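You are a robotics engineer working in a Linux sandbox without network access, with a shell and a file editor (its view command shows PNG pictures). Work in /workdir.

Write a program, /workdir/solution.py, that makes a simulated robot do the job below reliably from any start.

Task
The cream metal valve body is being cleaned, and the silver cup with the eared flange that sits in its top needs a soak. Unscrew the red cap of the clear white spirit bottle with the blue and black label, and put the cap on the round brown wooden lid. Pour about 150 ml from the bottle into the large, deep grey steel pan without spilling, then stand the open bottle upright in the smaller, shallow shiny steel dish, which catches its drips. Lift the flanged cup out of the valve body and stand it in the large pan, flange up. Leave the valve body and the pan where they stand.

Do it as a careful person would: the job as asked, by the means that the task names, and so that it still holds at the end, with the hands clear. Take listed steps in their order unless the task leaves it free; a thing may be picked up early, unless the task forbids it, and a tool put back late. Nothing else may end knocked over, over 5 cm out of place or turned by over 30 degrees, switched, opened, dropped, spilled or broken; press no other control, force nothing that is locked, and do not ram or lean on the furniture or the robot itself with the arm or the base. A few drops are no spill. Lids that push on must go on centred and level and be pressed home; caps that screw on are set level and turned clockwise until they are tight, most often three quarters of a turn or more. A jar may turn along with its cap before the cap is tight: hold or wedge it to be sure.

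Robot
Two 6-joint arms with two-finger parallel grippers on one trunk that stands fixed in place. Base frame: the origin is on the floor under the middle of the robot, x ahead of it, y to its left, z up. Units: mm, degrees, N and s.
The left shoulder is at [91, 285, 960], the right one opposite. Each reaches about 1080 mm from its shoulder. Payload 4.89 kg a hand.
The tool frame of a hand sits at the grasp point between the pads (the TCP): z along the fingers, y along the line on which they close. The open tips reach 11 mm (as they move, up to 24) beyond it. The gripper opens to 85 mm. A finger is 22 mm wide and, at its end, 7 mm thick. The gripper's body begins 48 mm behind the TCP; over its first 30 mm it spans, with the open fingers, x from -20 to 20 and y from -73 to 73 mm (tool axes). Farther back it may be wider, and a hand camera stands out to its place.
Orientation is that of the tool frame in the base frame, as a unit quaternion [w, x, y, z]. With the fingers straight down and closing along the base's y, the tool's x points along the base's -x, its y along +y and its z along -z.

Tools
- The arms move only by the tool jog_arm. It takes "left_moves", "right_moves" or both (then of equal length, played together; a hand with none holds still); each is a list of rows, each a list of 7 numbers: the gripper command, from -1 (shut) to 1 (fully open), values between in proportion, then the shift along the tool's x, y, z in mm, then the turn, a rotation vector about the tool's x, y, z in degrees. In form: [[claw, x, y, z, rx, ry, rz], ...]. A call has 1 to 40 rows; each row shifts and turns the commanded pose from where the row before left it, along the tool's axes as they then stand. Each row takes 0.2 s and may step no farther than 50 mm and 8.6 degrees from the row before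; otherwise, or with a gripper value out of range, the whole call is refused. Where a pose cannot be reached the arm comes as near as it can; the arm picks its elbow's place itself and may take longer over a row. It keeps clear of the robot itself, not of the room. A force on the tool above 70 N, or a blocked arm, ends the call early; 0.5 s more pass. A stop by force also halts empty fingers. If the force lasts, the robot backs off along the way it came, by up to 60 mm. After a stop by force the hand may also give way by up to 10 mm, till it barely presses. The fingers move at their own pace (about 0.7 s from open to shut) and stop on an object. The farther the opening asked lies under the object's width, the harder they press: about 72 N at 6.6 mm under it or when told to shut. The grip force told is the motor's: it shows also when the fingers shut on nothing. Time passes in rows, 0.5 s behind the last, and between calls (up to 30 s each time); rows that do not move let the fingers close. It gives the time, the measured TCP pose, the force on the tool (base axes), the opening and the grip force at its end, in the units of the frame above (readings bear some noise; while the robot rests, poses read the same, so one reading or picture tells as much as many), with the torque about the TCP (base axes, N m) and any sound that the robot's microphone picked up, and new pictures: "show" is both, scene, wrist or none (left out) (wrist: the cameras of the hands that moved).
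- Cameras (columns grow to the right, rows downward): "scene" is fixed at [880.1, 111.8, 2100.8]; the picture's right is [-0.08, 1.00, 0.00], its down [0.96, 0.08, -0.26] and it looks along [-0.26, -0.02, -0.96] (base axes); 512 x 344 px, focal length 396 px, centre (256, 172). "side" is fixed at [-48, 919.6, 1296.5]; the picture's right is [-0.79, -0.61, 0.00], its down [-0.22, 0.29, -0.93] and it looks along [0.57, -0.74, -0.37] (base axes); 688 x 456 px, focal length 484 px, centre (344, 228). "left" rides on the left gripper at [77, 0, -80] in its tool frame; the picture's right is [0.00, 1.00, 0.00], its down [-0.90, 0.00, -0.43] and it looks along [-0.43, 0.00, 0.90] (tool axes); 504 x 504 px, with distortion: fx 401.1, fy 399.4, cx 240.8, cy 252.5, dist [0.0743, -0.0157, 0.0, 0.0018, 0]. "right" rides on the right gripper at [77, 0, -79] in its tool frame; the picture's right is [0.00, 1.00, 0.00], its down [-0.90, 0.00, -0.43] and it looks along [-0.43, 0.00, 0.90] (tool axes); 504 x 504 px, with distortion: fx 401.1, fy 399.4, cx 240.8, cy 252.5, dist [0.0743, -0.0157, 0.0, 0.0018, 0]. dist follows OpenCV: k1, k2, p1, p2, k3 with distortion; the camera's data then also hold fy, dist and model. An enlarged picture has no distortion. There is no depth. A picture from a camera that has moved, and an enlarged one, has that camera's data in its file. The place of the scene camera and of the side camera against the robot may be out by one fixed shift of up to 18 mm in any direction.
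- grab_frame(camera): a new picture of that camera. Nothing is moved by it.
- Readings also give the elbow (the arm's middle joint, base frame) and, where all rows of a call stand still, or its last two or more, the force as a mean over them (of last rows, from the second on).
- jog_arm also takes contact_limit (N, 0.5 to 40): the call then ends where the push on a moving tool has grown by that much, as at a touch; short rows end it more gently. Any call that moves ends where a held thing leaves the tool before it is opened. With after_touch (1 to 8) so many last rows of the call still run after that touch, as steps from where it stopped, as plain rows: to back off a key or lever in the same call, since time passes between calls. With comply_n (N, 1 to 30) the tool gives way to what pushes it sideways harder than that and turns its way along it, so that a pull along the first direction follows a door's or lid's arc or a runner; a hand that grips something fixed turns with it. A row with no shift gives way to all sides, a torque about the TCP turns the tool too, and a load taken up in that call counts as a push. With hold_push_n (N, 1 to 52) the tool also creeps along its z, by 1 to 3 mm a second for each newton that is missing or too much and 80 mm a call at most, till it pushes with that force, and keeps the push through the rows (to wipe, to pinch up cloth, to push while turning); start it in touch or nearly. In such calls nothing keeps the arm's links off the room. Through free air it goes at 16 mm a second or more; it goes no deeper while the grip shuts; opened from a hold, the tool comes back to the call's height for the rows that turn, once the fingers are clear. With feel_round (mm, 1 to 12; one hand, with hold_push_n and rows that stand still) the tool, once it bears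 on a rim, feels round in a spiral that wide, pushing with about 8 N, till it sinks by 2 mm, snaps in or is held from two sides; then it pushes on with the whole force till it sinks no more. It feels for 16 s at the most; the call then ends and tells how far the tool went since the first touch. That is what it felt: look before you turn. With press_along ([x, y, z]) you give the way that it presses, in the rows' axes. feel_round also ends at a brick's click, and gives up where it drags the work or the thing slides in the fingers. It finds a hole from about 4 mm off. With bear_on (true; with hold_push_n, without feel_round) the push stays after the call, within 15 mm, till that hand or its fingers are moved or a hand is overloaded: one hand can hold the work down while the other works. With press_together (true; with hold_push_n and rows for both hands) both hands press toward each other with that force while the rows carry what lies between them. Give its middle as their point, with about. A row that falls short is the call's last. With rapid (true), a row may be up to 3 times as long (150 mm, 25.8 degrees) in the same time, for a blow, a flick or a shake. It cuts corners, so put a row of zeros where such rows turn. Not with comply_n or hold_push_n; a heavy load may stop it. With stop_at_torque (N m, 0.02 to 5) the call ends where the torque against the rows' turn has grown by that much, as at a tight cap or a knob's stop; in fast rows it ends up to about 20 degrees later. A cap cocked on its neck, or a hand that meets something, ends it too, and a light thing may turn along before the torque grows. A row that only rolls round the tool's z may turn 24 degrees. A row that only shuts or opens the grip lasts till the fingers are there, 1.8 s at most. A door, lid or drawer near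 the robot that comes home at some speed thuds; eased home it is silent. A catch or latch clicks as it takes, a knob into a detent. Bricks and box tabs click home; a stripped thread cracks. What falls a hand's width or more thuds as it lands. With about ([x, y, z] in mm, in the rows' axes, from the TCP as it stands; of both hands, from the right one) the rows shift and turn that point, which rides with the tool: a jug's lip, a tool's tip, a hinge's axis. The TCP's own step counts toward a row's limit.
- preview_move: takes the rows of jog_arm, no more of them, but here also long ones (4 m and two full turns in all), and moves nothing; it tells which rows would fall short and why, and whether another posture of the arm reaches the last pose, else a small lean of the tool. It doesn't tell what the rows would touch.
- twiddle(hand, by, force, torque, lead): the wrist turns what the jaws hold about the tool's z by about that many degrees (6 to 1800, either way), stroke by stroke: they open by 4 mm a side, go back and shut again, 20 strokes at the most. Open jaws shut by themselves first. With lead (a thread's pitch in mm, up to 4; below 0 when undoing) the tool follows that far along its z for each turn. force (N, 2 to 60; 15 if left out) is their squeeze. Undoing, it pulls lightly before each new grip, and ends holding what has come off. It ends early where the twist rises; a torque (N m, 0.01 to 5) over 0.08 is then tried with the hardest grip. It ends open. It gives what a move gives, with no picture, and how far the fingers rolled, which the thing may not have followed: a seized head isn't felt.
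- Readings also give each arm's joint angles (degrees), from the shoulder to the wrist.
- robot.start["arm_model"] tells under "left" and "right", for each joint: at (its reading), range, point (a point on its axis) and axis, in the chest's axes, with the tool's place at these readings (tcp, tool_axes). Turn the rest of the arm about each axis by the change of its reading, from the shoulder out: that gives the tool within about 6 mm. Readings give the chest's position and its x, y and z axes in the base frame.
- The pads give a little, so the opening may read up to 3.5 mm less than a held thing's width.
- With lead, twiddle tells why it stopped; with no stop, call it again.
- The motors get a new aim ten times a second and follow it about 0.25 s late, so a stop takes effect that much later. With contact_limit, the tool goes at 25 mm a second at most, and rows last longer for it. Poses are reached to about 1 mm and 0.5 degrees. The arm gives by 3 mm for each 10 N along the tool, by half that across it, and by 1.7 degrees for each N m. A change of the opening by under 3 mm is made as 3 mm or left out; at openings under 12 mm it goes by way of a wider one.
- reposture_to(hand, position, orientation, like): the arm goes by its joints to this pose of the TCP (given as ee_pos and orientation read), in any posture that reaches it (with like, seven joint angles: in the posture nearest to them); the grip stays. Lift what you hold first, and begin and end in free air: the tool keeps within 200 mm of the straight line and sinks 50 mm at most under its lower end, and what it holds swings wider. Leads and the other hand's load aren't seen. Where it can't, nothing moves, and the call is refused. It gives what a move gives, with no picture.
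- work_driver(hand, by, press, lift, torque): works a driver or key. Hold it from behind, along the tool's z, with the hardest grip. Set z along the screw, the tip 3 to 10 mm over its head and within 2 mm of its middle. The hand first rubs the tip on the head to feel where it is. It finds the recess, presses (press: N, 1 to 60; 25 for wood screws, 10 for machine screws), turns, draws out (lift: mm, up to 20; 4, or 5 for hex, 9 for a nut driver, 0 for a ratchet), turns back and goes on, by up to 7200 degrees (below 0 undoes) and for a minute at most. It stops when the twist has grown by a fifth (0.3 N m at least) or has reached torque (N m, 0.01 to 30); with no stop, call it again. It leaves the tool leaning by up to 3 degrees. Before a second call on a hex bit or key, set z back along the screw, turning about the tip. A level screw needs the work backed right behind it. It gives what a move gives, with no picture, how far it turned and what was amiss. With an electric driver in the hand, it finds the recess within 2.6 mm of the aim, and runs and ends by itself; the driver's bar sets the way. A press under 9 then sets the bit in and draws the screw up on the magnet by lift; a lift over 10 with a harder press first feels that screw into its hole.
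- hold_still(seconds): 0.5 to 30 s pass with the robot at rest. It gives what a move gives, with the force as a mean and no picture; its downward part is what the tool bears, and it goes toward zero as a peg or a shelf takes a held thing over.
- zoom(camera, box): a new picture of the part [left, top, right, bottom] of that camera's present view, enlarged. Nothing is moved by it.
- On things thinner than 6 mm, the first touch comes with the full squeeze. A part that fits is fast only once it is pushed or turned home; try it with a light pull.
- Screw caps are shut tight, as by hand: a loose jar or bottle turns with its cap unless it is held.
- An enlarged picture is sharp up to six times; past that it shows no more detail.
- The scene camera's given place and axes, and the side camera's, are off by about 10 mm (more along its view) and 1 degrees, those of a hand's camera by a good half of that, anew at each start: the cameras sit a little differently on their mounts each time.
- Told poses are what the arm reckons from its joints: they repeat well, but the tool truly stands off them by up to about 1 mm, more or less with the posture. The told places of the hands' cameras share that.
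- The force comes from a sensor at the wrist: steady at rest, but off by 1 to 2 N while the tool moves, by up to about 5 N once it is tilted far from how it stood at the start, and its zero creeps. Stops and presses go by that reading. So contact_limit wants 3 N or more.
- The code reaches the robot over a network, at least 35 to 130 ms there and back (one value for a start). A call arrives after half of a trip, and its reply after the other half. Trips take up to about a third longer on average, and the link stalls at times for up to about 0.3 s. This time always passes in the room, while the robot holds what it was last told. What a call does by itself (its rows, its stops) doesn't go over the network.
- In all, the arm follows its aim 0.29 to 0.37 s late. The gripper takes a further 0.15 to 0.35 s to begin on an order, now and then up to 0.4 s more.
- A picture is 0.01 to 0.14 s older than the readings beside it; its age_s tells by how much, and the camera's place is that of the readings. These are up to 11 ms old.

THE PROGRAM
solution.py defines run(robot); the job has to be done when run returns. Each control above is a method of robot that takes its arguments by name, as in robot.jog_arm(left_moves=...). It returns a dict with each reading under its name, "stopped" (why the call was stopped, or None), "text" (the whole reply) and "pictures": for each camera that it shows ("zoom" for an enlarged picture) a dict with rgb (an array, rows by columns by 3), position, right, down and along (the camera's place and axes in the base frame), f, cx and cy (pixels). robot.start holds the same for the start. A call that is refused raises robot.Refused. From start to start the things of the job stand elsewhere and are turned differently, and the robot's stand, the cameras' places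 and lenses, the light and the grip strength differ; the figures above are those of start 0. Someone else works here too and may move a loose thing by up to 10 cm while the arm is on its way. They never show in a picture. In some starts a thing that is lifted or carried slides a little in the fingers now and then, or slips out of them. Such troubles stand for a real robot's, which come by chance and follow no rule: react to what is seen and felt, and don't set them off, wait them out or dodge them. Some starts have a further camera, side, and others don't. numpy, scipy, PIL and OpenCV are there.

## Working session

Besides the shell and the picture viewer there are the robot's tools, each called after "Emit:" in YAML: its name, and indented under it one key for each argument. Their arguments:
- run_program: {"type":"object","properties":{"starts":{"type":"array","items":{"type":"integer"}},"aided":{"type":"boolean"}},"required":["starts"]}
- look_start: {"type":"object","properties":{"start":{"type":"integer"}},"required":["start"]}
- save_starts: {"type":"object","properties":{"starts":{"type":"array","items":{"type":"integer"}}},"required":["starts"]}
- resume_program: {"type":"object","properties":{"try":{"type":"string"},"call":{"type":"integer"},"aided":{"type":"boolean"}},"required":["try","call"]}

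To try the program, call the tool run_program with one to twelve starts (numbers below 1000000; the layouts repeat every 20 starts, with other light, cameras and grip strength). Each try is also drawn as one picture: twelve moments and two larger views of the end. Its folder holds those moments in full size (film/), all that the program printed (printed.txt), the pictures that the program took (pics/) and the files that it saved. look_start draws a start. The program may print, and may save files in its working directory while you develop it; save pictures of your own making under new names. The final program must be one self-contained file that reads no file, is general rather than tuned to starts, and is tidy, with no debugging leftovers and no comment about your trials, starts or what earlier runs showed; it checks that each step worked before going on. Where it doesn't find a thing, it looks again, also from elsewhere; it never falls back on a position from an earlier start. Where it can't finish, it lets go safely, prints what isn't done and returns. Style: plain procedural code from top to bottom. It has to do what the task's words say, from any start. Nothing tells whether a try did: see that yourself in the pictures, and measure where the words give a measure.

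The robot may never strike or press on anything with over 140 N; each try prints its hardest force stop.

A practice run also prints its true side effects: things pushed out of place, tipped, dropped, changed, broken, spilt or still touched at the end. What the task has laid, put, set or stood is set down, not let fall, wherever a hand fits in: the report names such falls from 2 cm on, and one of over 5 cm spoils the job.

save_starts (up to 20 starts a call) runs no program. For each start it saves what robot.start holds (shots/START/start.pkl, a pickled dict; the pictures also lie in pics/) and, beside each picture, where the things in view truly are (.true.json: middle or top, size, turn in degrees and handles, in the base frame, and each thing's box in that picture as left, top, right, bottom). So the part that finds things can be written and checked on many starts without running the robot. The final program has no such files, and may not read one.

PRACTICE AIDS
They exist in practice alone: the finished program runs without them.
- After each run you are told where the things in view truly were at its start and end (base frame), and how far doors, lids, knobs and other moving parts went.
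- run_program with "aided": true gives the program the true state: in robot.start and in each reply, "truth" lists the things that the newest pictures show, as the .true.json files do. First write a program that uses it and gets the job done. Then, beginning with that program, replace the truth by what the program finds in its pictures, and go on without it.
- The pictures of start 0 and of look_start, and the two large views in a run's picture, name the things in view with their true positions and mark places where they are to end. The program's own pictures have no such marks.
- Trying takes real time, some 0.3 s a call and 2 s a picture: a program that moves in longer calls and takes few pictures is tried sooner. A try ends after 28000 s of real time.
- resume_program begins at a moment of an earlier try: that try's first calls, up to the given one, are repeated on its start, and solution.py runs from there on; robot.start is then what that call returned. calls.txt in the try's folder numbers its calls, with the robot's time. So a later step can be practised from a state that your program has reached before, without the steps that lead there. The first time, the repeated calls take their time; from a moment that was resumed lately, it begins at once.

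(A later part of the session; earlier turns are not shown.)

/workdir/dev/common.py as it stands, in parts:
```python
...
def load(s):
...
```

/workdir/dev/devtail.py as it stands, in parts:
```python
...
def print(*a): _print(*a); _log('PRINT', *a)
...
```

```bash
cd /workdir && sed -n 520,960p solution.py
```

```text
    def contrast(centre):
        points, tangents = outline((eye - centre) @ axes)
        pixels, normals = across_edge(view, centre + points @ axes.T, tangents @ axes.T)
        inside, outside = sample(soft, np.array([pixels - gap * normals, pixels + gap * normals]))
        return np.mean((inside - outside) * in_picture(view, pixels))

    shifts = itertools.product(*[np.linspace(-far, far, int(far / 2.5) + 1) for far in slack])
    place = max((place + axes @ shift for shift in shifts), key=contrast)
    spread = np.array([20, 20, 20, 0.01, lean, 0.01])
    return fit_outline([view], [blue], outline, place, axes, spread, (2.5 * gap, 8, 4, 4), 0.06)


def fit_cap(view, centre):
    """The middle of the upright cap, from the place and size of its red patch in a close view."""
    red = redness(cv2.GaussianBlur(view["rgb"], None, 1))
    rims = np.vstack([circle(CAP_RADIUS - inset, count=60)[0] + height * UP
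                      for inset, height in ((0.5, -14), (0, -11), (0.3, 9), (2, 11))])

    def outline(eye):
        sight = rims - eye
        flat = np.cross(UP, -eye) / np.linalg.norm(eye[:2])
        plane = np.column_stack([-flat, np.cross(-eye, flat) / np.linalg.norm(eye)])
        seen = (sight @ plane / (sight @ -eye)[:, None] * 1e4).astype(np.float32)
        corners = rims[cv2.convexHull(seen, returnPoints=False)[:, 0]]
        sides = np.roll(corners, -1, 0) - corners
        return corners + sides / 2, sides / np.linalg.norm(sides, axis=1, keepdims=True)

    spread = np.array([10, 10, 4, 0.01, 0.01, 0.01])
    centre, _, share = fit_outline([view], [np.minimum(red, 0.4)], outline, centre, np.eye(3), spread,
                                   (30, 15, 6, 4), 0.06)
    return centre, share * (np.median(sample(red, project(view, centre + rims[None] / 2))) > 0.25)


def red_patches(view, height):
    """The middle, the sides and the direction of the first side of each red patch of about the cap's size."""
    points = grid(*WORK_AREA, 1.5, height)
    rgb, seen = top_view(view, points)
    red = (redness(cv2.GaussianBlur(rgb, None, 1)) > 0.3) & seen
    patches = []
    for contour in cv2.findContours(red.astype(np.uint8), cv2.RETR_EXTERNAL, cv2.CHAIN_APPROX_NONE)[0]:
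        column, row, width, length = cv2.boundingRect(contour)
        whole = seen[max(row - 2, 0):row + length + 2, max(column - 2, 0):column + width + 2].all()
        middle, sides, yaw = cv2.minAreaRect(points[contour[:, 0, 1], contour[:, 0, 0], :2].astype(np.float32))
        if whole and min(sides) > 16 and 28 < max(sides) < 56 and 1.5 ** 2 * cv2.contourArea(contour) > 400:
            patches.append((np.array([*middle, height]), sides, yaw))
    return patches


def fit_flange(views, place, axes=None):
    """The pose of the top of the cup's flange; without axes, its turn is sought in the first view."""
    outline = flange_outline()
    if axes is None:
        step = 1.5
        points = grid(place[:2] - 110, place[:2] + 110, step, place[2])
        rgb, seen = top_view(views[0], points)
        edges = edge_directions(brightness(rgb), 0.07)
        turns = [turn_about(UP, yaw) for yaw in range(0, 360, 4)]
        votes = np.array([outline_votes(edges, seen, [part @ turn.T for part in outline], step)[0] for turn in turns])
        best = np.unravel_index(votes.argmax(), votes.shape)
        place, axes = points[best[1:]], turns[best[0]]
    images = [brightness(view["rgb"]).mean(2) for view in views]
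    spread = np.array([10, 10, 10, 8, 8, 8])
    fits = []
    for lean, ways in ((0, 1), (7, 4), (18, 8)):
        if lean > 7 and max(fit[2] for fit in fits) > 0.7:
            break
        for way in range(0, 360, 360 // ways):
            leaning = axes @ turn_about(turn_about(UP, way)[:, 0], lean)
            fits.append(fit_outline(views, images, lambda eye: outline, place, leaning, spread,
                                    (14, 10, 6, 4, 3), 0.08, either_way=True))
    return max(fits, key=lambda fit: fit[2])


def volume_below(up, level):
    """How much the bottle holds below a level; up and level are in the bottle's frame."""
    heights = np.arange(1.5, MOUTH)
    radii = np.interp(heights, *BOTTLE_INSIDE)
    chord = np.clip((level - heights * up[2]) / (radii * max(np.hypot(*up[:2]), 1e-3)), -1, 1)
    return float((radii ** 2 * (np.arcsin(chord) + chord * np.sqrt(1 - chord ** 2) + np.pi / 2)).sum() / 1000)


def volume_kept(tilt):
    """How much stays in the bottle at this tilt."""
    up = np.array([np.sin(np.radians(tilt)), 0, np.cos(np.radians(tilt))])
    return volume_below(up, up @ [-BOTTLE_INSIDE[1][-1], 0, MOUTH])


def surface_votes(view, foot, axes, volumes):
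    """For each volume: how clearly the view shows the line where its surface would meet the tilted bottle's wall."""
    up, eye = axes[2], (camera_pose(view)[0] - foot) @ axes
    uphill = np.array([*up[:2], 0]) / np.hypot(*up[:2])
    heights = np.arange(20.0, 210.0, 0.5)
    radii = np.interp(heights, *BOTTLE_INSIDE)
    levels = np.arange(-30.0, 200.0)
    levels = np.interp(volumes, [volume_below(up, level) for level in levels], levels)
    image = cv2.GaussianBlur(brightness(view["rgb"]), None, 1.0)
    votes = np.zeros(len(volumes))
    for index, level in enumerate(levels):
        rise = (level - heights * up[2]) / (up @ uphill)
        wet = np.abs(rise) < 0.9 * radii
        for way in (1, -1):
            if wet.sum() < 10:
                continue
            half_width = way * np.sqrt(radii[wet] ** 2 - rise[wet] ** 2)
            line = np.outer(rise[wet], uphill) + np.outer(half_width, np.cross(UP, uphill)) + np.outer(heights[wet], UP)
            pixels, normals = across_edge(view, foot + line @ axes.T, np.gradient(line, axis=0) @ axes.T)
            over_label = eye + (line - eye) * np.minimum((eye[2] - LABEL_TOP) / np.maximum(eye[2] - line[:, 2:], 1), 1)
            shown = (np.hypot(*over_label[:, :2].T) < BOTTLE_RADIUS - 1) & in_picture(view, pixels)
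            tangents = normals[:, ::-1] * [1, -1]
            a, b, c, d = sample(image, pixels + 1.5 * np.array([normals, -normals, tangents, -tangents]))
            across, along = ((a - b) ** 2).sum(1), ((c - d) ** 2).sum(1)
            lengths = np.linalg.norm(np.gradient(pixels, axis=0), axis=1)
            votes[index] += ((across - 2 * along) / (across + 2 * along + 0.1 ** 2) * lengths * shown).sum()
    return votes


# ---------------------------------------------------------------- moving and looking

def call(robot, control, **arguments):
    try:
        reply = getattr(robot, control)(**arguments)
    except robot.Refused as refusal:
        raise Trouble(f"{control} was refused: {refusal}") from refusal
    READINGS.update(reply)
    for hand in SIDE:
        if hand + "_moves" in arguments or arguments.get("hand") == hand:
            READINGS[hand + "_moved at"] = reply["t"]
    return reply


def steps_along(poses):
    """The shift and turn from each pose to the next, in the tool's axes."""
    return np.array([[*(axes.T @ (onward - place)), *Rotation.from_matrix(axes.T @ turned).as_rotvec(degrees=True)]
                     for (place, axes), (onward, turned) in zip(poses, poses[1:])])


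def follow(robot, hand, poses, touch=None):
    """Go through the poses, one a row. With touch (N), tell whether the hand met something on the way."""
    options = {"contact_limit": touch} if touch else {}
    claw = READINGS[hand + "_asked"] / 42.5 - 1
    for first in range(0, len(poses), 40):
        rows = [[claw, *step] for step in steps_along([tool_pose(hand)] + poses[first:first + 40]).tolist()]
        stopped = call(robot, "jog_arm", **{hand + "_moves": rows}, **options)["stopped"]
        if stopped and touch and "left the tool" not in stopped:
            return True
        if stopped:
            raise Trouble(stopped)
    if np.linalg.norm(tool_pose(hand)[0] - poses[-1][0]) > 8:
        raise Trouble(f"the {hand} hand fell short of its aim")
    return False


def move(robot, hand, goal, stride=45.0, twist=7.5, touch=None):
    """Go straight to a pose, by at most stride mm and twist degrees a row."""
    start, flipped = tool_pose(hand), is_flipped(hand)
    if joint_margin(joints_for(hand, goal, flipped)) < -5:
        raise Trouble(f"a pose is out of the {hand} arm's reach")
    count = int(np.linalg.norm(goal[0] - start[0]) / stride) + 1
    while True:
        poses = path_between(hand, start, goal, flipped, count)
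        steps = np.linalg.norm(steps_along([start] + poses).reshape(-1, 2, 3), axis=2)
        if (steps <= [stride, twist]).all() or count > 160:
            return follow(robot, hand, poses, touch)
        count += 1 + count // 10


def rise_to(robot, hand, height, stride=45.0):
    """Go straight up until the tool is at least this high over the bench, drawing in where reach requires it."""
    pose = tool_pose(hand)
    rise = WORLD["bench"] + height - pose[0][2]
    if rise > 3:
        inward = -turn_about(UP, bearing(hand, pose[0]))[:, 0]
        goals = [shifted(pose, rise * UP + far * inward) for far in range(0, 300, 10)]
        move(robot, hand, max(goals, key=lambda goal: min(joints_for(hand, goal, is_flipped(hand))[3], 10)), stride)


def set_fingers(robot, hand, opening):
    READINGS[hand + "_asked"] = float(opening)
    call(robot, "jog_arm", **{hand + "_moves": [[float(opening) / 42.5 - 1, 0, 0, 0, 0, 0, 0]] * 2})
    return READINGS[hand + "_width"]


def lookout(hand):
    """The pose in which a free hand waits, looking down on its half of the bench."""
    return survey_poses(hand)[0]


def survey_poses(hand):
    side, bench = SIDE[hand], WORLD["bench"]
    return [looking_at([x, side * y, bench], np.array([eye_x, side * eye_y, bench + eye_z]), side * yaw)
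            for x, y, eye_x, eye_y, eye_z, yaw in ((540, 400, 370, 400, 630, 0), (560, 500, 540, 160, 460, 80),
                                                   (780, 40, 420, 280, 520, -35), (550, 70, 570, 210, 550, -110))]


def level_lookout(hand):
    return np.array([600, SIDE[hand] * 380, WORLD["bench"] + 500]), pointing_level(0)


def flip_wrist(robot, hand, flipped):
    """Change between the posture for work from above and the one, wrist up, for a level hand."""
    here, there = (lookout(hand), level_lookout(hand)) if flipped else (level_lookout(hand), lookout(hand))
    move(robot, hand, here)
    x, y, z, w = Rotation.from_matrix(there[1]).as_quat().tolist()
    call(robot, "reposture_to", hand=hand, position=there[0].tolist(), orientation=[w, x, y, z],
         like=joints_for(hand, there, flipped).tolist())
    if is_flipped(hand) != flipped:
        raise Trouble(f"the {hand} arm did not change its posture")


def park(robot, hand):
    """Take a hand up, over the tallest thing, and back to its lookout."""
    rise_to(robot, hand, 330)
    if is_flipped(hand):
        flip_wrist(robot, hand, False)
    elif np.linalg.norm(tool_pose(hand)[0] - lookout(hand)[0]) > 10:
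        move(robot, hand, lookout(hand))


def look(robot, camera, settle=0.5):
    """A new view from a camera, once its hand has been at rest for settle seconds."""
    if READINGS["t"] < READINGS.get(camera + "_moved at", -np.inf) + settle:
        call(robot, "hold_still", seconds=settle)
    view = make_view(call(robot, "grab_frame", camera=camera)["pictures"][camera], camera)
    return {**view, "robot": robot_mask(view)}


def look_from(robot, hand, target, offset, ignoring=()):
    """A view of target from about this offset, or None where the arm has no room for that."""
    heading = bearing(hand, target)
    inward = -turn_about(UP, heading)[:, 0]
    for nearer, yaw in itertools.product(range(0, 300, 30), (0, -30, 30)):
        pose = looking_at(target, target + offset + nearer * inward, heading + yaw)
        if room_at(hand, path_between(hand, tool_pose(hand), pose, False, 6)[1:], ignoring=ignoring) > 15:
            move(robot, hand, pose)
            return look(robot, hand)
    return None


def sight(name, views, near=None):
    """Note a thing's place if the views, together or the last alone, show it; tell whether they do."""
    for chosen in (views, views[-1:]):
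        place, score = search(name, chosen, near)
        if score > SURE:
            WORLD[name] = place
            return True
    return False


def locate(robot, name, hand):
    """Bring a thing's place up to date, looking from more and more places with the given hand if need be."""
    park(robot, hand)
    views = [look(robot, "scene"), look(robot, hand)]
    if name in WORLD and sight(name, views, WORLD[name]):
        return
    targets = [WORLD[name] if name in WORLD else search(name, views)[0]] * 2
    targets += [np.array([650, SIDE[hand] * y, WORLD["bench"]]) for y in (400, 0, -300)]
    for target, aside in zip(targets, (150, 0, 0, 100, 300)):
        view = look_from(robot, hand, target, np.array([-80, SIDE[hand] * aside, 560]))
        if view:
            views.append(view)
            if sight(name, views):
                park(robot, hand)
                return
    park(robot, hand)
    raise Trouble(f"the {name} is not to be seen")


def is_in_view(name, views):
    """Whether a thing, if it is where it was last seen, would show in one of the views."""
    radius, height = RINGS[present_look(name)][0]
    rim = WORLD[name] + circle(radius)[0][None] + height * UP
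    return any(in_sight(view, project(view, rim)).mean() > 0.45 for view in views)


def has_moved(name, views):
    """Whether the views show a thing away from its last place, or that place empty."""
    before = WORLD[name]
    if sight(name, views, before):
        return np.linalg.norm(WORLD[name] - before) > 12
    return is_in_view(name, views) and np.linalg.norm(search(name, views, before)[0] - before) > 12


def survey(robot):
    """Look over the bench from several sides, calibrate the cameras and find the things."""
    for hand in ("right", "left"):
        park(robot, hand)
    views = [look(robot, "scene")]
    for hand in ("right", "left"):
        for pose in survey_poses(hand)[::-1]:
            move(robot, hand, pose)
            views.append(look(robot, hand))
    if calibrate(views) < 200:
        raise Trouble("the cameras do not agree on the bench")
    for name in BULK:
        sight(name, views)
    for name in BULK:
        if name not in WORLD:
            locate(robot, name, "right" if name in ("dish", "lid") else "left")


# ---------------------------------------------------------------- handling the bottle

def heading_of(hand):
    fingers = tool_pose(hand)[1][:, 2]
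    return np.degrees(np.arctan2(fingers[1], fingers[0]))


def bottle_grip(foot, heading, back=0.0):
    """The level tool pose on, or back from, a bottle that stands at foot."""
    axes = pointing_level(heading)
    return foot + grip_height() * UP - back * axes[:, 2], axes


def ground_at(place):
    """Where the bottle's foot would be if it stood at a place."""
    in_dish = np.linalg.norm((place - WORLD["dish"])[:2]) < 40
    return np.array([*place[:2], WORLD["bench"] + in_dish * DISH_FLOOR])


def carrying_pose(place, heading):
    return bottle_grip(np.array([*place[:2], WORLD["bench"] + CARRY_HEIGHT]), heading)


def sight_bottle(robot, hand, slack):
    """Note where the bottle stands before a level hand; tell whether it was seen there, upright."""
    label, _, share = fit_label(look(robot, hand), WORLD["bottle"] + LABEL_TOP * UP,
                                turn_about(UP, heading_of(hand)), (slack, slack, 0))
    seen = share > 0.5 and abs(label[2] - LABEL_TOP - WORLD["bottle"][2]) < 8 + slack / 6
    if seen:
        WORLD["bottle"] = np.array([*label[:2], WORLD["bottle"][2]])
    return seen


def bottle_in_hand(hand, view):
    """The foot and the axes of the held bottle, as the hand's own camera shows them."""
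    if not is_holding(hand):
        raise Trouble("the bottle is no longer in the hand")
    place, axes = tool_pose(hand)
    axes = axes @ pointing_level(0).T
    share = -1.0
    for lean in (0, -8, 8, -16, 16):
        leaning = axes @ turn_about([0, 1, 0], lean)
        guess = place + (LABEL_TOP - grip_height() - 15) * leaning[:, 2]
        fit = fit_label(view, guess, leaning, (12, 0, 25), 4, far_edge=True)
        if fit[2] > share + 0.15:
            label, seen_axes, share = fit
        if share > 0.7:
            break
    if share < 0.3:  # the label has slid down out of the picture
        return place - (grip_height() + 25) * axes[:, 2], axes
    return label - LABEL_TOP * seen_axes[:, 2], seen_axes


def has_slid(hand, foot, axes):
    place, tool_axes = tool_pose(hand)
    return abs((place - foot) @ axes[:, 2] - grip_height()) > 15 or axes[:, 2] @ tool_axes[:, 0] < np.cos(np.radians(8))


def squeeze_bottle(robot, hand, least_force=12):
    """Close gently on the bottle, and by one step more if the grip is then weaker than least_force."""
    for steps, force in ((1, np.inf), (0, np.inf), (-1, least_force)):
        opening = BOTTLE_SQUEEZED + steps * FINGER_STEP
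        if READINGS[hand + "_asked"] > opening and READINGS[hand + "_grip_force"] < force:
            set_fingers(robot, hand, opening)
    if not is_holding(hand):
        raise Trouble("the fingers find no bottle")


def back_off(robot, hand):
    """Open a level hand and draw it straight back from the bottle."""
    if READINGS[hand + "_asked"] < 85:
        set_fingers(robot, hand, 85)
    pose, forward = tool_pose(hand), pointing_level(heading_of(hand))[:, 2]
    if np.linalg.norm((WORLD["bottle"] - pose[0])[:2]) < STANDOFF - 15:
        move(robot, hand, shifted(pose, ((WORLD["bottle"] - pose[0]) @ forward - STANDOFF) * forward), 15)


def take_bottle(robot, hand):
    """Grip the standing bottle round its label, unless the hand has it already."""
    if is_holding(hand):
        squeeze_bottle(robot, hand)
        return
    WORLD["bottle"] = ground_at(WORLD["bottle"])
    park(robot, other(hand))
    if is_flipped(hand):
        back_off(robot, hand)
        rise_to(robot, hand, 330)
    else:
        flip_wrist(robot, hand, True)

    def hovering(heading):
        place, axes = bottle_grip(WORLD["bottle"] + 215 * UP, heading, STANDOFF + 20)
        return place, axes @ turn_about([0, 1, 0], -22)

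    def merit(heading):
        poses = [hovering(heading)] + [bottle_grip(WORLD["bottle"], heading, back) for back in (STANDOFF + 20, 58, 0)]
        return min(room_at(hand, poses, True, ["bottle"]), 35) - 0.05 * abs(heading + SIDE[hand] * 25)

    heading = max(range(-90, 91, 5), key=merit)
    if merit(heading) < -3:
        raise Trouble("there is no room to take the bottle")
    move(robot, hand, hovering(heading))
    expected = WORLD["bottle"]
    if not sight_bottle(robot, hand, 110):
        move(robot, hand, level_lookout(hand))
        locate(robot, "bottle", other(hand))
        raise Trouble("the bottle did not show where it was expected")
    if np.linalg.norm(WORLD["bottle"] - expected) > 15:
        raise Trouble("the bottle has been moved")
    move(robot, hand, bottle_grip(WORLD["bottle"], heading, STANDOFF + 20), 30)
    for slack, back in ((35, 85), (15, 58), (12, 0)):
        if not sight_bottle(robot, hand, slack):
            raise Trouble("the bottle does not stand before the hand")
        move(robot, hand, bottle_grip(WORLD["bottle"], heading, back), 15)
    squeeze_bottle(robot, hand)
    if WORLD["bottle"][2] == WORLD["bench"]:
        WORLD["bottle's spot"] = WORLD["bottle"]


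def carry_bottle(robot, hand, pose, stride=22.0):
    try:
        move(robot, hand, pose, stride, 4.0)
    finally:
        WORLD["bottle"] = tool_pose(hand)[0] - grip_height() * UP


def lift_bottle(robot, hand):
    """Have the bottle upright in the hand at carrying height; where it has slid, stand it down and grip it anew."""
    for _ in range(3):
        take_bottle(robot, hand)
        goal = carrying_pose(tool_pose(hand)[0], heading_of(hand))
        if tool_pose(hand)[0][2] < goal[0][2] - 10:
            carry_bottle(robot, hand, goal, 10)
        if not has_slid(hand, *bottle_in_hand(hand, look(robot, hand))):
            return
        put_bottle_back(robot, hand)
    raise Trouble("the bottle keeps sliding in the fingers")


def best_heading(hand, foot):
    """The heading with which the hand can best carry the bottle to foot and leave it there, and its margin."""
```

```bash
cd /workdir && sed -n 960,1463p solution.py
```

```text
    """The heading with which the hand can best carry the bottle to foot and leave it there, and its margin."""
    def room(heading):
        poses = path_between(hand, tool_pose(hand), carrying_pose(foot, heading), True, 6)
        poses += [bottle_grip(foot, heading)] + [bottle_grip(foot + rise * UP, heading, STANDOFF) for rise in (0, 200)]
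        return room_at(hand, poses, True, ["bottle", "dish"])

    heading = max(range(-100, 101, 5), key=lambda h: min(room(h), 35) - 0.03 * abs(h - heading_of(hand)))
    return heading, room(heading)


def stand_bottle(robot, hand, foot):
    """Lower the bottle, which is held over foot, until it stands there, and let go of it."""
    place, axes = tool_pose(hand)
    held_foot, held_axes = bottle_in_hand(hand, look(robot, hand))
    doubt = 35 if has_slid(hand, held_foot, held_axes) else 9
    lean = np.degrees(np.arcsin(np.cross(held_axes[:, 2], UP) @ axes[:, 1]))
    if abs(lean) > 4:
        righting = turn_about(axes[:, 1], np.clip(lean, -10, 10))
        standing = foot + righting @ (place - held_foot), righting @ axes
    else:
        standing = foot + (place - held_foot) * UP, axes
    carry_bottle(robot, hand, shifted(standing, 45 * UP), 12)
    touched = move(robot, hand, shifted(standing, -doubt * UP), 2, touch=4)
    if not touched or tool_pose(hand)[0][2] > standing[0][2] + doubt:
        carry_bottle(robot, hand, (place, axes), 10)
        raise Trouble("the bottle did not come to rest at the height expected")
    WORLD["bottle"] = foot
    back_off(robot, hand)
    if not sight_bottle(robot, hand, 25):
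        raise Trouble("the bottle does not stand where it was put")


def put_bottle_back(robot, hand):
    spot = WORLD["bottle's spot"]
    carry_bottle(robot, hand, shifted(carrying_pose(tool_pose(hand)[0], heading_of(hand)), 30 * UP))
    carry_bottle(robot, hand, shifted(carrying_pose(spot, best_heading(hand, spot)[0]), 30 * UP))
    stand_bottle(robot, hand, spot)


def carry_bottle_aside(robot):
    """Make room for the right hand."""
    lift_bottle(robot, "left")
    carry_bottle(robot, "left", carrying_pose([560, 400], 0))


# ---------------------------------------------------------------- the cap

def cap_grip(middle, yaw):
    """The tool pose on a cap, with the fingertips just short of its lower edge."""
    return middle + (CAP_HEIGHT / 2 + 4) * UP, pointing_down(yaw)


def cap_on_bottle(robot):
    """Bring the right hand over the bottle that the left holds; gives the middle of the cap, if it is on there."""
    def over_cap():
        return cap_grip(WORLD["bottle"] + (CAP_TOP - CAP_HEIGHT / 2 + 55) * UP, bearing("right", WORLD["bottle"]) - 70)

    if READINGS["right_asked"] < 85:
        set_fingers(robot, "right", 85)
        move(robot, "right", shifted(tool_pose("right"), 30 * UP), 15)
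    park(robot, "right")
    take_bottle(robot, "left")
    if joints_for("right", over_cap(), False)[3] < 20:
        lift_bottle(robot, "left")
        carry_bottle(robot, "left", carrying_pose([500, 60], -30))
    above = over_cap()
    move(robot, "right", shifted(above, 50 * UP - 120 * turn_about(UP, bearing("right", above[0]))[:, 0]))
    move(robot, "right", above)
    foot, axes = bottle_in_hand("left", look(robot, "left"))
    expected = foot + (CAP_TOP - CAP_HEIGHT / 2) * axes[:, 2]
    middle, share = fit_cap(look(robot, "right"), expected)
    return middle if share > 0.5 and np.linalg.norm(middle - expected) < 20 else None


def lifts_off(robot):
    """Whether the cap, having dropped back onto the neck, comes away under a light pull."""
    set_fingers(robot, "right", CAP_SQUEEZED - FINGER_STEP)
    return not move(robot, "right", shifted(tool_pose("right"), 10 * UP), 2, touch=5)


def twist_off(robot):
    WORLD["uncapped"] = True  # from now on, the cap may be loose
    for _ in range(3):
        call(robot, "twiddle", hand="right", by=-720, force=30, torque=2.5, lead=-3)
        if is_holding("right"):
            return
        READINGS["right_asked"] = READINGS["right_width"]
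        squeeze_bottle(robot, "left", least_force=20)
    raise Trouble("the cap does not come off")


def unscrew_cap(robot):
    """Hold the bottle with the left hand, and unscrew and lift its cap with the right."""
    if WORLD["uncapped"] and is_holding("right"):
        return
    middle = cap_on_bottle(robot)
    if middle is None and WORLD["uncapped"]:
        fetch_cap(robot)
        return
    if middle is None:
        raise Trouble("the cap is not to be seen on the bottle")
    set_fingers(robot, "right", 52)
    if move(robot, "right", (cap_grip(middle, 0)[0], tool_pose("right")[1]), 10, touch=8):
        raise Trouble("the fingers met something on their way to the cap")
    if not (WORLD["uncapped"] and lifts_off(robot)):
        twist_off(robot)
    READINGS["right_asked"] = CAP_SQUEEZED
    move(robot, "right", shifted(tool_pose("right"), 40 * UP), 8)
    if not is_holding("right"):
        raise Trouble("the cap did not stay in the fingers")


def fetch_cap(robot):
    """Find the cap where it has fallen and pick it up."""
    park(robot, "right")
    carry_bottle_aside(robot)
    height = WORLD["bench"] + CAP_HEIGHT / 2
    patches = red_patches(look(robot, "scene"), height)
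    spot = WORLD["bottle's spot"]
    places = sorted((patch[0] for patch in patches), key=lambda place: np.linalg.norm(place - spot))[:3]
    for place in places + [spot, WORLD["lid"], WORLD["dish"], (spot + WORLD["cup"]) / 2]:
        for distance in (480, 280):
            view = look_from(robot, "right", place, distance * UP)
            patches = red_patches(view, height) if view else []
            if not patches:
                break
            place, sides, yaw = min(patches, key=lambda patch: np.linalg.norm(patch[0] - place))
        else:
            break
    else:
        raise Trouble("the cap is not to be found")
    on_its_side = min(sides) < 0.8 * max(sides)
    yaws = yaw + 90 * (sides[0] > sides[1]) + np.arange(0, 360, 180 if on_its_side else 20)
    pose = max((cap_grip(place, yaw) for yaw in yaws), key=lambda pose: room_at("right", [pose]))
    move(robot, "right", shifted(pose, 110 * UP))
    set_fingers(robot, "right", 55)
    if not move(robot, "right", shifted(pose, 50 * UP), 5, touch=5):
        move(robot, "right", shifted(pose, -14 * UP), 2, touch=5)
    move(robot, "right", shifted(tool_pose("right"), 7 * UP), 4)
    if not 18 < set_fingers(robot, "right", 0) < 40:
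        raise Trouble("the fingers missed the fallen cap")
    READINGS["right_asked"] = READINGS["right_width"] - 2.5
    rise_to(robot, "right", 150, 20)


def put_cap_on_lid(robot):
    """Set the cap down in the middle of the wooden lid."""
    unscrew_cap(robot)
    locate(robot, "lid", "right")

    def resting(yaw):
        return cap_grip(WORLD["lid"] + (LID_TOP + CAP_HEIGHT / 2) * UP, yaw)

    def room(yaw):
        poses = path_between("right", tool_pose("right"), shifted(resting(yaw), 240 * UP), False, 5)
        return room_at("right", poses + [shifted(resting(yaw), rise * UP) for rise in (160, 80, 0)], ignoring=["lid"])

    def best_yaw():
        straight = bearing("right", WORLD["lid"])
        return max(straight + np.arange(-120, 121, 15), key=lambda yaw: min(room(yaw), 45) - 0.02 * abs(yaw - straight))

    if room(best_yaw()) < 25:
        carry_bottle_aside(robot)
    yaw = best_yaw()
    if room(yaw) < 0:
        raise Trouble("there is no room over the wooden lid")
    move(robot, "right", shifted(resting(yaw), 240 * UP))
    move(robot, "right", shifted(resting(yaw), 60 * UP))
    if has_moved("lid", [look(robot, "scene"), look(robot, "right")]):
        raise Trouble("the wooden lid has been moved")
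    move(robot, "right", shifted(resting(yaw), 22 * UP))
    if not move(robot, "right", shifted(resting(yaw), -12 * UP), 1.5, touch=4):
        raise Trouble("the cap did not meet the wooden lid")
    set_fingers(robot, "right", 60)
    move(robot, "right", shifted(resting(yaw), 110 * UP), 25)
    set_fingers(robot, "right", 85)
    patches = red_patches(look(robot, "right"), WORLD["lid"][2] + LID_TOP + CAP_HEIGHT / 2)
    park(robot, "right")
    if not any(np.linalg.norm((patch[0] - WORLD["lid"])[:2]) < 45 for patch in patches):
        raise Trouble("the cap does not lie on the wooden lid")


# ---------------------------------------------------------------- pouring

def pouring_pose(stance, tilt):
    """The tool pose with the bottle tilted so that it pours into the pan.

    stance is the pan's place, the hand's heading and the way it tilts: 1 to its left, -1 to its right.
    """
    pan, heading, way = stance
    axes = pointing_level(heading)
    aside = MOUTH - grip_height() + SPOUT_SETBACK
    height = POURING_HEIGHT + (CARRY_HEIGHT + grip_height() - POURING_HEIGHT) * np.cos(np.radians(tilt))
    return pan + way * aside * axes[:, 1] + height * UP, turn_about(axes[:, 2], -way * tilt) @ axes


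def present_tilt():
    return np.degrees(np.arccos(np.clip(tool_pose("left")[1][2, 0], -1, 1)))


def tilt_bottle(robot, stance, tilt, pace):
    count = int(abs(tilt - present_tilt()) / pace) + 1
    follow(robot, "left", [pouring_pose(stance, part) for part in np.linspace(present_tilt(), tilt, count + 1)[1:]])


def tilt_keeping(volume):
    return brentq(lambda tilt: volume_kept(tilt) - np.clip(volume, 30, volume_kept(56)), 55, 100)


def see_volume(robot, least, most, settle, clarity=150):
    """What the tilted bottle holds by the look of its surface, or None where that does not show clearly."""
    view = look(robot, "left", settle)
    held = bottle_in_hand("left", view)
    if has_slid("left", *held):
        return None
    volumes = np.arange(least, most, 2.0)
    votes = surface_votes(view, *held, volumes)
    return volumes[votes.argmax()] if votes.max() > clarity else None


def bear(robot):
    """What the left hand bears, as a volume of spirit. Its zero shifts whenever the arm moves."""
    return -call(robot, "hold_still", seconds=0.5)["left_mean force"][2] / NEWTONS_PER_ML


def pan_has_moved(robot):
    views = [look(robot, "scene")]
    if not is_in_view("pan", views):
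        views += filter(None, [look_from(robot, "right", WORLD["pan"], np.array([40, -420, 520]))])
        park(robot, "right")
    return has_moved("pan", views)


def bring_to_pan(robot):
    """Carry the bottle to the side of the pan; gives the stance for pouring."""
    def merit(stance):
        poses = path_between("left", tool_pose("left"), pouring_pose(stance, 0), True, 5)
        poses += [pouring_pose(stance, tilt) for tilt in (45, 90)]
        beyond = max(poses[-1][0][0] - WORLD["pan"][0], 0)
        room = room_at("left", poses, True, ["bottle"], with_bottle=True)
        return min(room, 25) - 0.1 * beyond - 0.02 * abs(stance[1] - heading_of("left"))

    lift_bottle(robot, "left")
    if has_moved("pan", [look(robot, "scene")]):
        carry_bottle(robot, "left", carrying_pose([450, 0], -45))
        locate(robot, "pan", "right")
    stance = max(itertools.product([WORLD["pan"]], range(-90, 91, 10), (1, -1)), key=merit)
    if merit(stance) < -5:
        raise Trouble("there is no room to pour")
    carry_bottle(robot, "left", pouring_pose(stance, 0))
    return stance


def gauge_bottle(robot, stance):
    """What the bottle holds: the mean of two readings that agree, taken at tilts at which nothing runs out."""
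    readings = []
    for tilt in (54, 60, 66, 50):
        tilt_bottle(robot, stance, tilt, 4)
        readings += filter(None, [see_volume(robot, 150, 760, 1.5, clarity=100)])
        for pair in itertools.combinations(readings, 2):
            if np.ptp(pair) < 16:
                return np.mean(pair)
    tilt_bottle(robot, stance, 0, 4)
    put_bottle_back(robot, "left")
    raise Trouble("the level in the bottle does not show")


def let_run(robot, stance, aim):
    """Tilt the bottle until about aim is left in it.

    The tilt tells how much stays in the end, and the dwindling weight how much has yet to run out.
    The level in the pictures overrules that reckoning where the two differ by much.
    """
    tilt = tilt_keeping(aim - 14)
    for _ in range(4):
        tilt_bottle(robot, stance, tilt, 1.5)
        staying = volume_kept(present_tilt())
        weights, times, surplus = [], [], []
        while len(times) < 25:
            weights.append(bear(robot))
            times.append(READINGS["t"])
            seen = see_volume(robot, aim - 60, aim + 130, 0)
            if len(times) < 3:
                continue
            running = np.polyfit(np.exp((times[-1] - np.array(times)) / DRAIN_TIME), weights, 1)[0]
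            surplus += [seen - staying - running] if seen else []
            gap = np.median(surplus or [0])
            WORLD["in bottle"] = staying + running + gap - np.clip(gap, -18, 18)
            if WORLD["in bottle"] - 0.35 * running <= aim:
                WORLD["in bottle"] -= 0.2 * running  # this much runs out while the bottle is tilted back
                return
            if running < 4:
                break
        if WORLD["in bottle"] < aim + 6:
            return
        tilt = tilt_keeping(staying - (WORLD["in bottle"] - aim) - 8)


def pour(robot):
    """Pour the dose into the pan, going by the level in the bottle before and after."""
    def is_enough():
        return "fill" in WORLD and WORLD["fill"] - WORLD["in bottle"] > DOSE - 12

    if is_enough():
        return
    stance = bring_to_pan(robot)
    if "fill" not in WORLD:
        WORLD["fill"] = WORLD["in bottle"] = gauge_bottle(robot, stance)
    brink = tilt_keeping(WORLD["fill"] + 62)
    try:
        tilt_bottle(robot, stance, brink, 3)
        for _ in range(3):
            if pan_has_moved(robot):
                raise Trouble("the pan has been moved")
            let_run(robot, stance, WORLD["fill"] - DOSE)
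            tilt_bottle(robot, stance, brink, 3)
            about = WORLD["in bottle"]
            seen = see_volume(robot, about - 60, about + 60, 2.0) or about
            WORLD["in bottle"] = np.clip(about, seen - 18, seen + 18)
            if is_enough():
                print(f"Poured about {WORLD['fill'] - WORLD['in bottle']:.0f} ml.")
                return
        raise Trouble("the bottle does not give enough")
    finally:
        tilt_bottle(robot, stance, 0, 4)


def stand_bottle_in_dish(robot):
    """Stand the bottle in the dish; where the left arm cannot reach it, the right one takes over."""
    hand = "right" if is_flipped("right") else "left"
    for _ in range(4):
        lift_bottle(robot, hand)
        heading, room = best_heading(hand, WORLD["dish"] + DISH_FLOOR * UP)
        if room < 0:
            put_bottle_back(robot, hand)
            hand = other(hand)
            continue
        before = WORLD["dish"]
        back = WORLD["bottle's spot"] - before
        carry_bottle(robot, hand, carrying_pose(before + 190 * back / np.linalg.norm(back), heading))
        locate(robot, "dish", other(hand))
        if np.linalg.norm(WORLD["dish"] - before) > 12:
            continue
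        carry_bottle(robot, hand, carrying_pose(WORLD["dish"], heading))
        if not has_moved("dish", [look(robot, "scene"), look(robot, other(hand))]):
            stand_bottle(robot, hand, WORLD["dish"] + DISH_FLOOR * UP)
            park(robot, hand)
            return
    raise Trouble("the bottle could not be brought over the dish")


# ---------------------------------------------------------------- the flanged cup

def sight_flange(robot, guess):
    """The pose of the cup's flange from two close views."""
    side = turn_about(UP, bearing("left", guess))
    views = [look_from(robot, "left", guess, side @ offset) for offset in ([-100, -70, 220], [-130, 60, 200])]
    views = [view for view in views if view]
    if not views:
        raise Trouble("the hand cannot get a close view of the cup")
    place, axes, share = fit_flange(views, guess)
    if share < 0.65:
        raise Trouble("the cup's flange does not show where it was expected")
    return place, axes


def find_flange(robot):
    """The pose of the cup's flange: in the valve body or, if the cup has slipped from the fingers, where it fell."""
    try:
        locate(robot, "cup", "left")
        return sight_flange(robot, WORLD["cup"] + FLANGE_TOP * UP)
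    except Trouble:
        if WORLD["cup grip"] is None:
            raise
    locate(robot, "loose cup", "left")
    return sight_flange(robot, WORLD.pop("loose cup") + CUP_HEIGHT * UP)


def take_cup(robot):
    """Pinch the cup between its bore and an ear and lift it, noting the tool's pose in the flange's frame."""
    if READINGS["left_asked"] < 85:
        set_fingers(robot, "left", 50)
        rise_to(robot, "left", 195, 15)
        set_fingers(robot, "left", 85)
    place, axes = find_flange(robot)

    def on_cup(grip):
        return place + axes @ grip[0], axes @ grip[1]

    def merit(grip):
        poses = [shifted(on_cup(grip), rise * axes[:, 2]) for rise in (0, 70)]
        from_rim = abs(np.linalg.norm((poses[0][0] - WORLD["pan"])[:2]) - BULK["pan"][0])
        return min(room_at("left", poses, ignoring=["cup", "pan"]), from_rim - 40, 30) - 50 * grip[1][2, 2]

    grips = [(np.array([2.5 - 9 * np.tan(np.radians(lean)) * np.cos(np.radians(yaw)), ear * 47, 4]),
              pointing_down(yaw, lean)) for ear in (1, -1) for yaw in (0, 180) for lean in (8, 14, 20, 26, 32)]
    grip = max(grips, key=merit)
    pose = on_cup(grip)
    move(robot, "left", shifted(pose, -60 * pose[1][:, 2]))
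    now, _, share = fit_flange([look(robot, "left")], place, axes)
    if share < 0.4 or np.linalg.norm(now - place) > 8:
        raise Trouble("the cup is no longer where it was seen")
    set_fingers(robot, "left", 50)
    if move(robot, "left", pose, 5, touch=6):
        raise Trouble("the fingers met something on their way into the cup")
    if not 26 < set_fingers(robot, "left", 0) < 42:
        set_fingers(robot, "left", 50)
        raise Trouble("the fingers did not close on the cup's ear")
    WORLD["cup grip"] = grip
    move(robot, "left", shifted(pose, 20 * axes[:, 2]), 3)
    move(robot, "left", shifted(pose, 70 * axes[:, 2]), 12)


def cup_in_pan(yaw):
    """The tool pose that stands the cup in the pan, a little off its middle so that the outer finger has room."""
    (place, axes), turn = WORLD["cup grip"], turn_about(UP, yaw)
    aside = -10 * place * [1, 1, 0] / np.linalg.norm(place[:2])
    return WORLD["pan"] + (PAN_FLOOR + CUP_HEIGHT) * UP + turn @ (place + aside), turn @ axes


def put_cup_in_pan(robot):
    """Lift the cup out of the valve body and stand it in the pan, flange up."""
    if is_holding("left"):
        locate(robot, "pan", "left")
    else:
        take_cup(robot)
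        rise_to(robot, "left", 195, 15)

    def merit(yaw):
        above = shifted(cup_in_pan(yaw), 140 * UP)
        poses = path_between("left", tool_pose("left"), above, False, 5)[1:] + [cup_in_pan(yaw)]
        turn = np.linalg.norm(steps_along([tool_pose("left"), above])[0, 3:])
        return min(room_at("left", poses, ignoring=["cup", "pan"]), 30) - 0.05 * turn

    standing = cup_in_pan(max(range(-180, 180, 15), key=merit))
    move(robot, "left", shifted(standing, 140 * UP), 25, 4)
    if has_moved("pan", [look(robot, "left"), look(robot, "scene")]):
        raise Trouble("the pan has been moved")
    move(robot, "left", shifted(standing, 90 * UP), 20)
    touched = (move(robot, "left", shifted(standing, 15 * UP), 5, touch=5)
               or move(robot, "left", shifted(standing, -10 * UP), 1.5, touch=4))
    if not touched or tool_pose("left")[0][2] > standing[0][2] + 35:
        raise Trouble("the cup did not come to rest on the pan's floor")
    set_fingers(robot, "left", 48)
    move(robot, "left", shifted(tool_pose("left"), -60 * standing[1][:, 2]), 10)
    set_fingers(robot, "left", 85)
    rise_to(robot, "left", 200)
    place, axes = sight_flange(robot, WORLD["pan"] + (PAN_FLOOR + CUP_HEIGHT) * UP)
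    locate(robot, "pan", "left")
    if np.linalg.norm((place - WORLD["pan"])[:2]) > 45 or axes[2, 2] < 0.97:
        raise Trouble("the cup does not stand level in the pan")


# ---------------------------------------------------------------- the job

def clear_spot():
    """The place on the bench, among the job's things, that is farthest from them all."""
    things = [(WORLD[name][:2], radius) for name, (radius, _) in BULK.items()]
    pairs = itertools.combinations(("pan", "dish", "lid", "bottle"), 2)
    between = [(WORLD[a][:2] + WORLD[b][:2]) / 2 for a, b in pairs]
    spot = max(between, key=lambda spot: min(np.linalg.norm(spot - place) - radius for place, radius in things))
    return np.array([*spot, WORLD["bench"]])


def let_go(robot, hand):
    """Set down on the bench whatever a hand still holds, and take the hand clear."""
    if is_flipped(hand):
        if is_holding(hand) and tool_pose(hand)[0][2] > WORLD["bench"] + grip_height() + 5:
            put_bottle_back(robot, hand)
        back_off(robot, hand)
    elif is_holding(hand):
        rise_to(robot, hand, 330)
        down = clear_spot() + 15 * UP, pointing_down(bearing(hand, clear_spot()))
        move(robot, hand, shifted(down, 315 * UP))
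        move(robot, hand, shifted(down, 110 * UP))
        move(robot, hand, down, 3, touch=5)
        set_fingers(robot, hand, 55)
    park(robot, hand)


def run(robot):
    READINGS.clear()
    READINGS.update(robot.start, left_asked=85.0, right_asked=85.0)
    WORLD.clear()
    WORLD.update({"bench": BENCH_GUESS, "mounts": {}, "uncapped": False, "cup grip": None})
    steps = [(survey, "find the things"), (unscrew_cap, "unscrew the cap"),
             (put_cap_on_lid, "put the cap on the wooden lid"), (pour, "pour 150 ml into the pan"),
             (stand_bottle_in_dish, "stand the bottle in the dish"), (put_cup_in_pan, "stand the cup in the pan")]
    for index, (step, aim) in enumerate(steps):
        for _ in range(TRIES):
            try:
                step(robot)
                break
            except Trouble as trouble:
                print(f"Trying to {aim}: {trouble}.")
        else:
            for hand in ("right", "left"):
                try:
                    let_go(robot, hand)
                except Trouble as trouble:
                    print(f"Trying to free the {hand} hand: {trouble}.")
            print("Not done: " + "; ".join(aim for _, aim in steps[index:]) + ".")
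            return
    print("The job is done.")
```

View /workdir/runs/021_start1000/film.png

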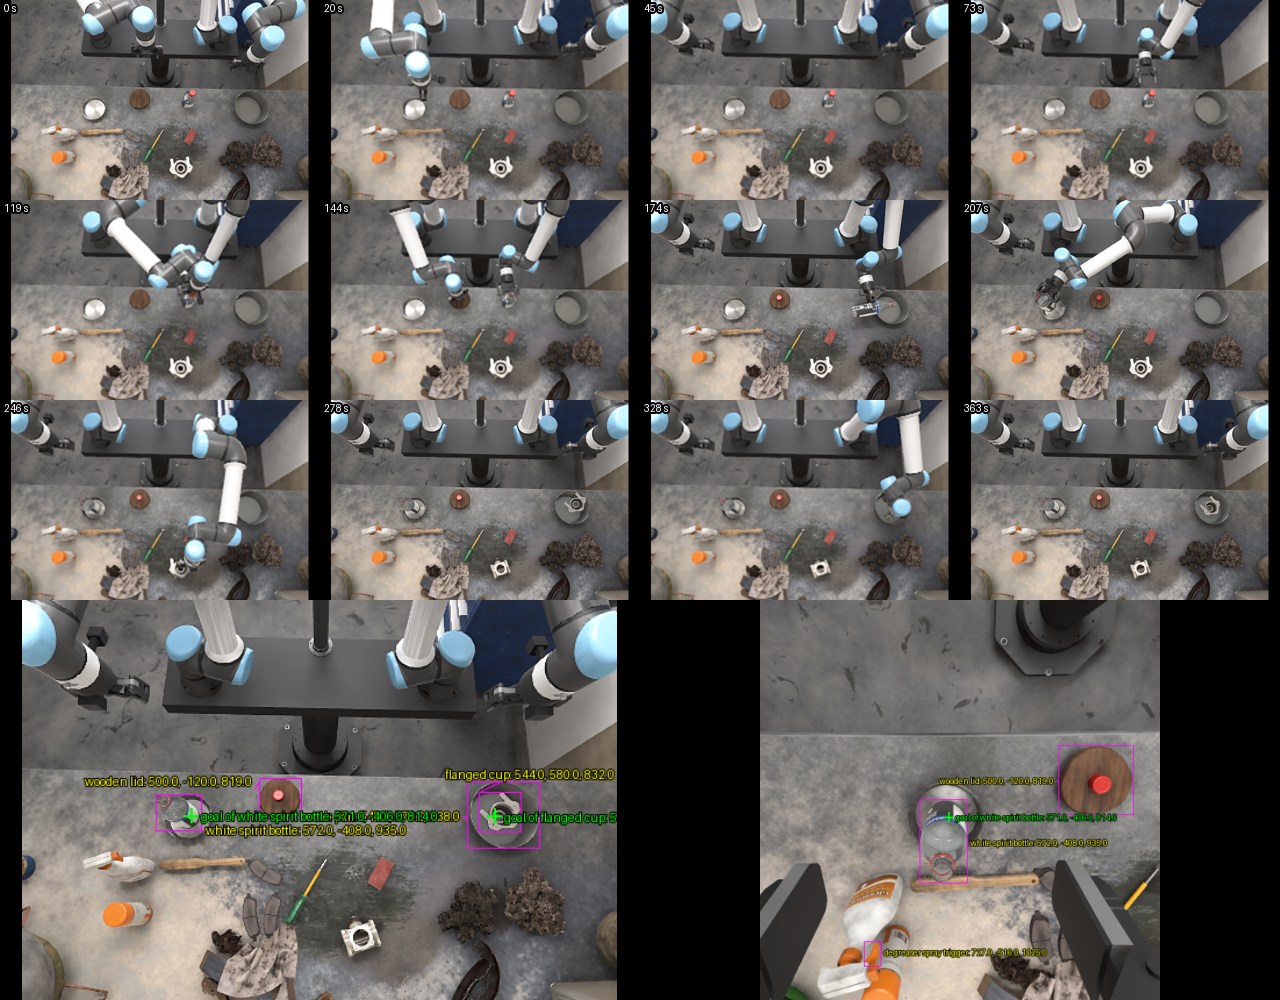

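```bash
cd /workdir && sed -n 125,160p runs/021_start1000/calls.txt; ls runs/021_start1000/pics | grep png | tr '\n' ' '; ls runs/021_start1000/film; python3 - <<'E'
import json,glob
for f in sorted(glob.glob('/workdir/runs/021_start1000/pics/*.json')):
    if 'true' in f: continue
    d=json.load(open(f))
    print(f.split('/')[-1], d.get('position'), d.get('along'))
E
```

```text
125 233.7 s hold_still
126 233.7 s grab_frame
127 237.8 s jog_arm
128 238.8 s hold_still
129 238.8 s grab_frame
130 241.1 s jog_arm
131 242.2 s hold_still
132 242.2 s grab_frame
133 245.8 s jog_arm
134 246.8 s hold_still
135 246.9 s grab_frame
136 248.8 s jog_arm
137 252.3 s jog_arm
138 254.7 s jog_arm
139 257.2 s jog_arm
140 259.4 s jog_arm
141 265.4 s jog_arm
142 266.4 s hold_still
143 266.5 s grab_frame
144 266.5 s grab_frame
145 268.5 s jog_arm
146 270.4 s jog_arm
147 271.9 s jog_arm
148 273.6 s jog_arm
149 275.1 s jog_arm
150 277.9 s jog_arm
151 277.9 s grab_frame
152 278.9 s hold_still
153 279.0 s grab_frame
154 282.9 s jog_arm
155 283.9 s hold_still
156 283.9 s grab_frame
157 286.1 s jog_arm
158 287.1 s hold_still
159 287.2 s grab_frame
160 290.4 s jog_arm
000_left.png 000_right.png 000_scene.png 000_side.png 004_scene.png 008_right.png 011_right.png 015_right.png 019_right.png 023_left.png 026_left.png 030_left.png 034_left.png 041_left.png 045_left.png 048_left.png 051_left.png 059_left.png 061_right.png 071_scene.png 073_right.png 076_scene.png 078_right.png 086_right.png 092_left.png 093_scene.png 098_left.png 101_left.png 103_scene.png 106_left.png 108_left.png 110_left.png 112_left.png 114_left.png 117_left.png 119_left.png 122_left.png 126_left.png 128_scene.png 129_right.png 131_scene.png 132_right.png 134_left.png 141_left.png 146_scene.png 148_left.png 151_left.png 154_left.png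 158_left.png 167_left.png 168_scene.png 175_scene.png 177_left.png 180_left.png 183_left.png 187_scene.png 189_left.png 192_left.png 196_left.png 200_left.png 203_left.png 213_left.png 214_scene.png 225_left.png 228_left.png 231_scene.png 233_left.png 00_0s.png
01_20s.png
02_45s.png
03_73s.png
04_119s.png
05_144s.png
06_174s.png
07_207s.png
08_246s.png
09_278s.png
10_328s.png
11_363s.png
000_left.json [358.5, 405.4, 1258.4] [0.433, -0.0017, -0.9014]
000_right.json [308.1, -50.0, 1283.2] [0.4313, -0.0015, -0.9022]
000_scene.json [850.0, 22.8, 2104.1] [-0.2575, -0.0057, -0.9663]
000_side.json [843.4, -918.1, 1310.1] [-0.337, 0.8591, -0.3851]
004_scene.json [850.0, 22.8, 2104.1] [-0.2575, -0.0057, -0.9663]
008_right.json [571.2, -209.9, 1350.4] [-0.0379, 0.2445, -0.9689]
011_right.json [419.8, -278.9, 1319.5] [0.5326, 0.3497, -0.7708]
015_right.json [540.3, -158.8, 1259.8] [0.0362, -0.5942, -0.8035]
019_right.json [370.3, -400.3, 1429.4] [0.2605, -0.0011, -0.9655]
023_left.json [572.0, 210.1, 1350.3] [-0.036, -0.2472, -0.9682]
026_left.json [421.7, 279.4, 1320.2] [0.5309, -0.3536, -0.7701]
030_left.json [540.7, 159.8, 1259.9] [0.04, 0.5916, -0.8053]
034_left.json [369.8, 398.5, 1430.1] [0.2626, 0.0041, -0.9649]
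041_left.json [359.9, 172.1, 1234.1] [0.6731, 0.0552, -0.7375]
045_left.json [331.5, 171.3, 994.8] [0.8991, 0.0749, -0.4313]
048_left.json [356.3, 172.8, 993.6] [0.8986, 0.0798, -0.4314]
051_left.json [382.1, 174.2, 994.6] [0.8987, 0.0802, -0.4312]
059_left.json [440.0, 180.0, 994.6] [0.9008, 0.0714, -0.4283]
061_right.json [445.4, 209.2, 1186.1] [0.418, -0.122, -0.9003]
071_scene.json [850.0, 22.8, 2104.1] [-0.2575, -0.0057, -0.9663]
073_right.json [369.4, -399.2, 1431.6] [0.2597, -0.0028, -0.9657]
076_scene.json [850.0, 22.8, 2104.1] [-0.2575, -0.0057, -0.9663]
078_right.json [438.0, -163.3, 1005.2] [0.3578, 0.2386, -0.9028]
086_right.json [434.4, -165.0, 1055.0] [0.3542, 0.2426, -0.9031]
092_left.json [440.3, 180.0, 1098.9] [0.9013, 0.0731, -0.4269]
093_scene.json [850.0, 22.8, 2104.1] [-0.2575, -0.0057, -0.9663]
098_left.json [489.7, 476.4, 1036.8] [0.9508, -0.1883, -0.2458]
101_left.json [489.0, 479.5, 1024.0] [0.9532, -0.2121, -0.2156]
103_scene.json [850.0, 22.8, 2104.1] [-0.2575, -0.0057, -0.9663]
106_left.json [487.1, 489.5, 961.3] [0.9642, -0.263, -0.0316]
108_left.json [487.1, 489.5, 961.3] [0.9642, -0.2631, -0.0315]
110_left.json [487.1, 489.5, 961.3] [0.9642, -0.263, -0.0315]
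112_left.json [487.1, 489.5, 961.3] [0.9642, -0.263, -0.0315]
114_left.json [487.1, 489.5, 961.3] [0.9642, -0.2631, -0.0315]
117_left.json [487.1, 489.5, 961.3] [0.9642, -0.263, -0.0315]
119_left.json [487.1, 489.5, 961.3] [0.9642, -0.263, -0.0315]
122_left.json [486.9, 488.4, 979.5] [0.9629, -0.256, -0.0847]
126_left.json [500.8, 414.1, 1099.7] [0.8876, 0.157, -0.433]
128_scene.json [850.0, 22.8, 2104.1] [-0.2575, -0.0057, -0.9663]
129_right.json [371.2, -398.9, 1432.0] [0.2578, -0.0041, -0.9662]
131_scene.json [850.0, 22.8, 2104.1] [-0.2575, -0.0057, -0.9663]
132_right.json [371.3, -399.0, 1432.0] [0.2578, -0.0041, -0.9662]
134_left.json [504.1, -367.5, 1099.3] [0.7797, -0.4557, -0.4295]
141_left.json [422.3, -320.4, 1011.3] [0.7794, -0.4557, -0.43]
146_scene.json [850.0, 22.8, 2104.1] [-0.2575, -0.0057, -0.9663]
148_left.json [371.5, 400.7, 1431.2] [0.2577, -0.0059, -0.9662]
151_left.json [774.3, 109.3, 1153.1] [0.5477, 0.103, -0.8303]
154_left.json [815.5, 231.9, 1134.6] [0.4256, -0.401, -0.8112]
158_left.json [799.3, 160.4, 1054.4] [0.6333, 0.1176, -0.765]
167_left.json [462.0, 589.2, 1073.7] [0.5355, 0.1435, -0.8322]
168_scene.json [850.0, 22.8, 2104.1] [-0.2575, -0.0057, -0.9663]
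175_scene.json [850.0, 22.8, 2104.1] [-0.2575, -0.0057, -0.9663]
177_left.json [372.0, 400.3, 1432.1] [0.2582, -0.0027, -0.9661]
180_left.json [773.4, 107.8, 1153.1] [0.546, 0.0983, -0.832]
183_left.json [815.1, 232.7, 1134.8] [0.4261, -0.399, -0.8119]
187_scene.json [850.0, 22.8, 2104.1] [-0.2575, -0.0057, -0.9663]
189_left.json [371.0, 400.9, 1429.3] [0.262, -0.0036, -0.965]
192_left.json [443.5, 766.2, 1360.5] [0.138, -0.2589, -0.9559]
196_left.json [460.6, 511.8, 1077.4] [0.2528, 0.4101, -0.8763]
200_left.json [381.7, 621.2, 1056.9] [0.5864, -0.0221, -0.8097]
203_left.json [526.0, 487.9, 976.4] [0.1831, 0.5572, -0.8099]
213_left.json [518.2, 487.5, 1074.3] [0.3941, 0.3885, -0.8329]
214_scene.json [850.0, 22.8, 2104.1] [-0.2575, -0.0057, -0.9663]
225_left.json [477.5, 480.8, 1081.4] [0.2924, 0.3797, -0.8777]
228_left.json [409.9, 595.7, 1061.5] [0.578, -0.0708, -0.813]
231_scene.json [850.0, 22.8, 2104.1] [-0.2575, -0.0057, -0.9663]
233_left.json [372.4, 401.0, 1432.1] [0.2578, -0.004, -0.9662]
```

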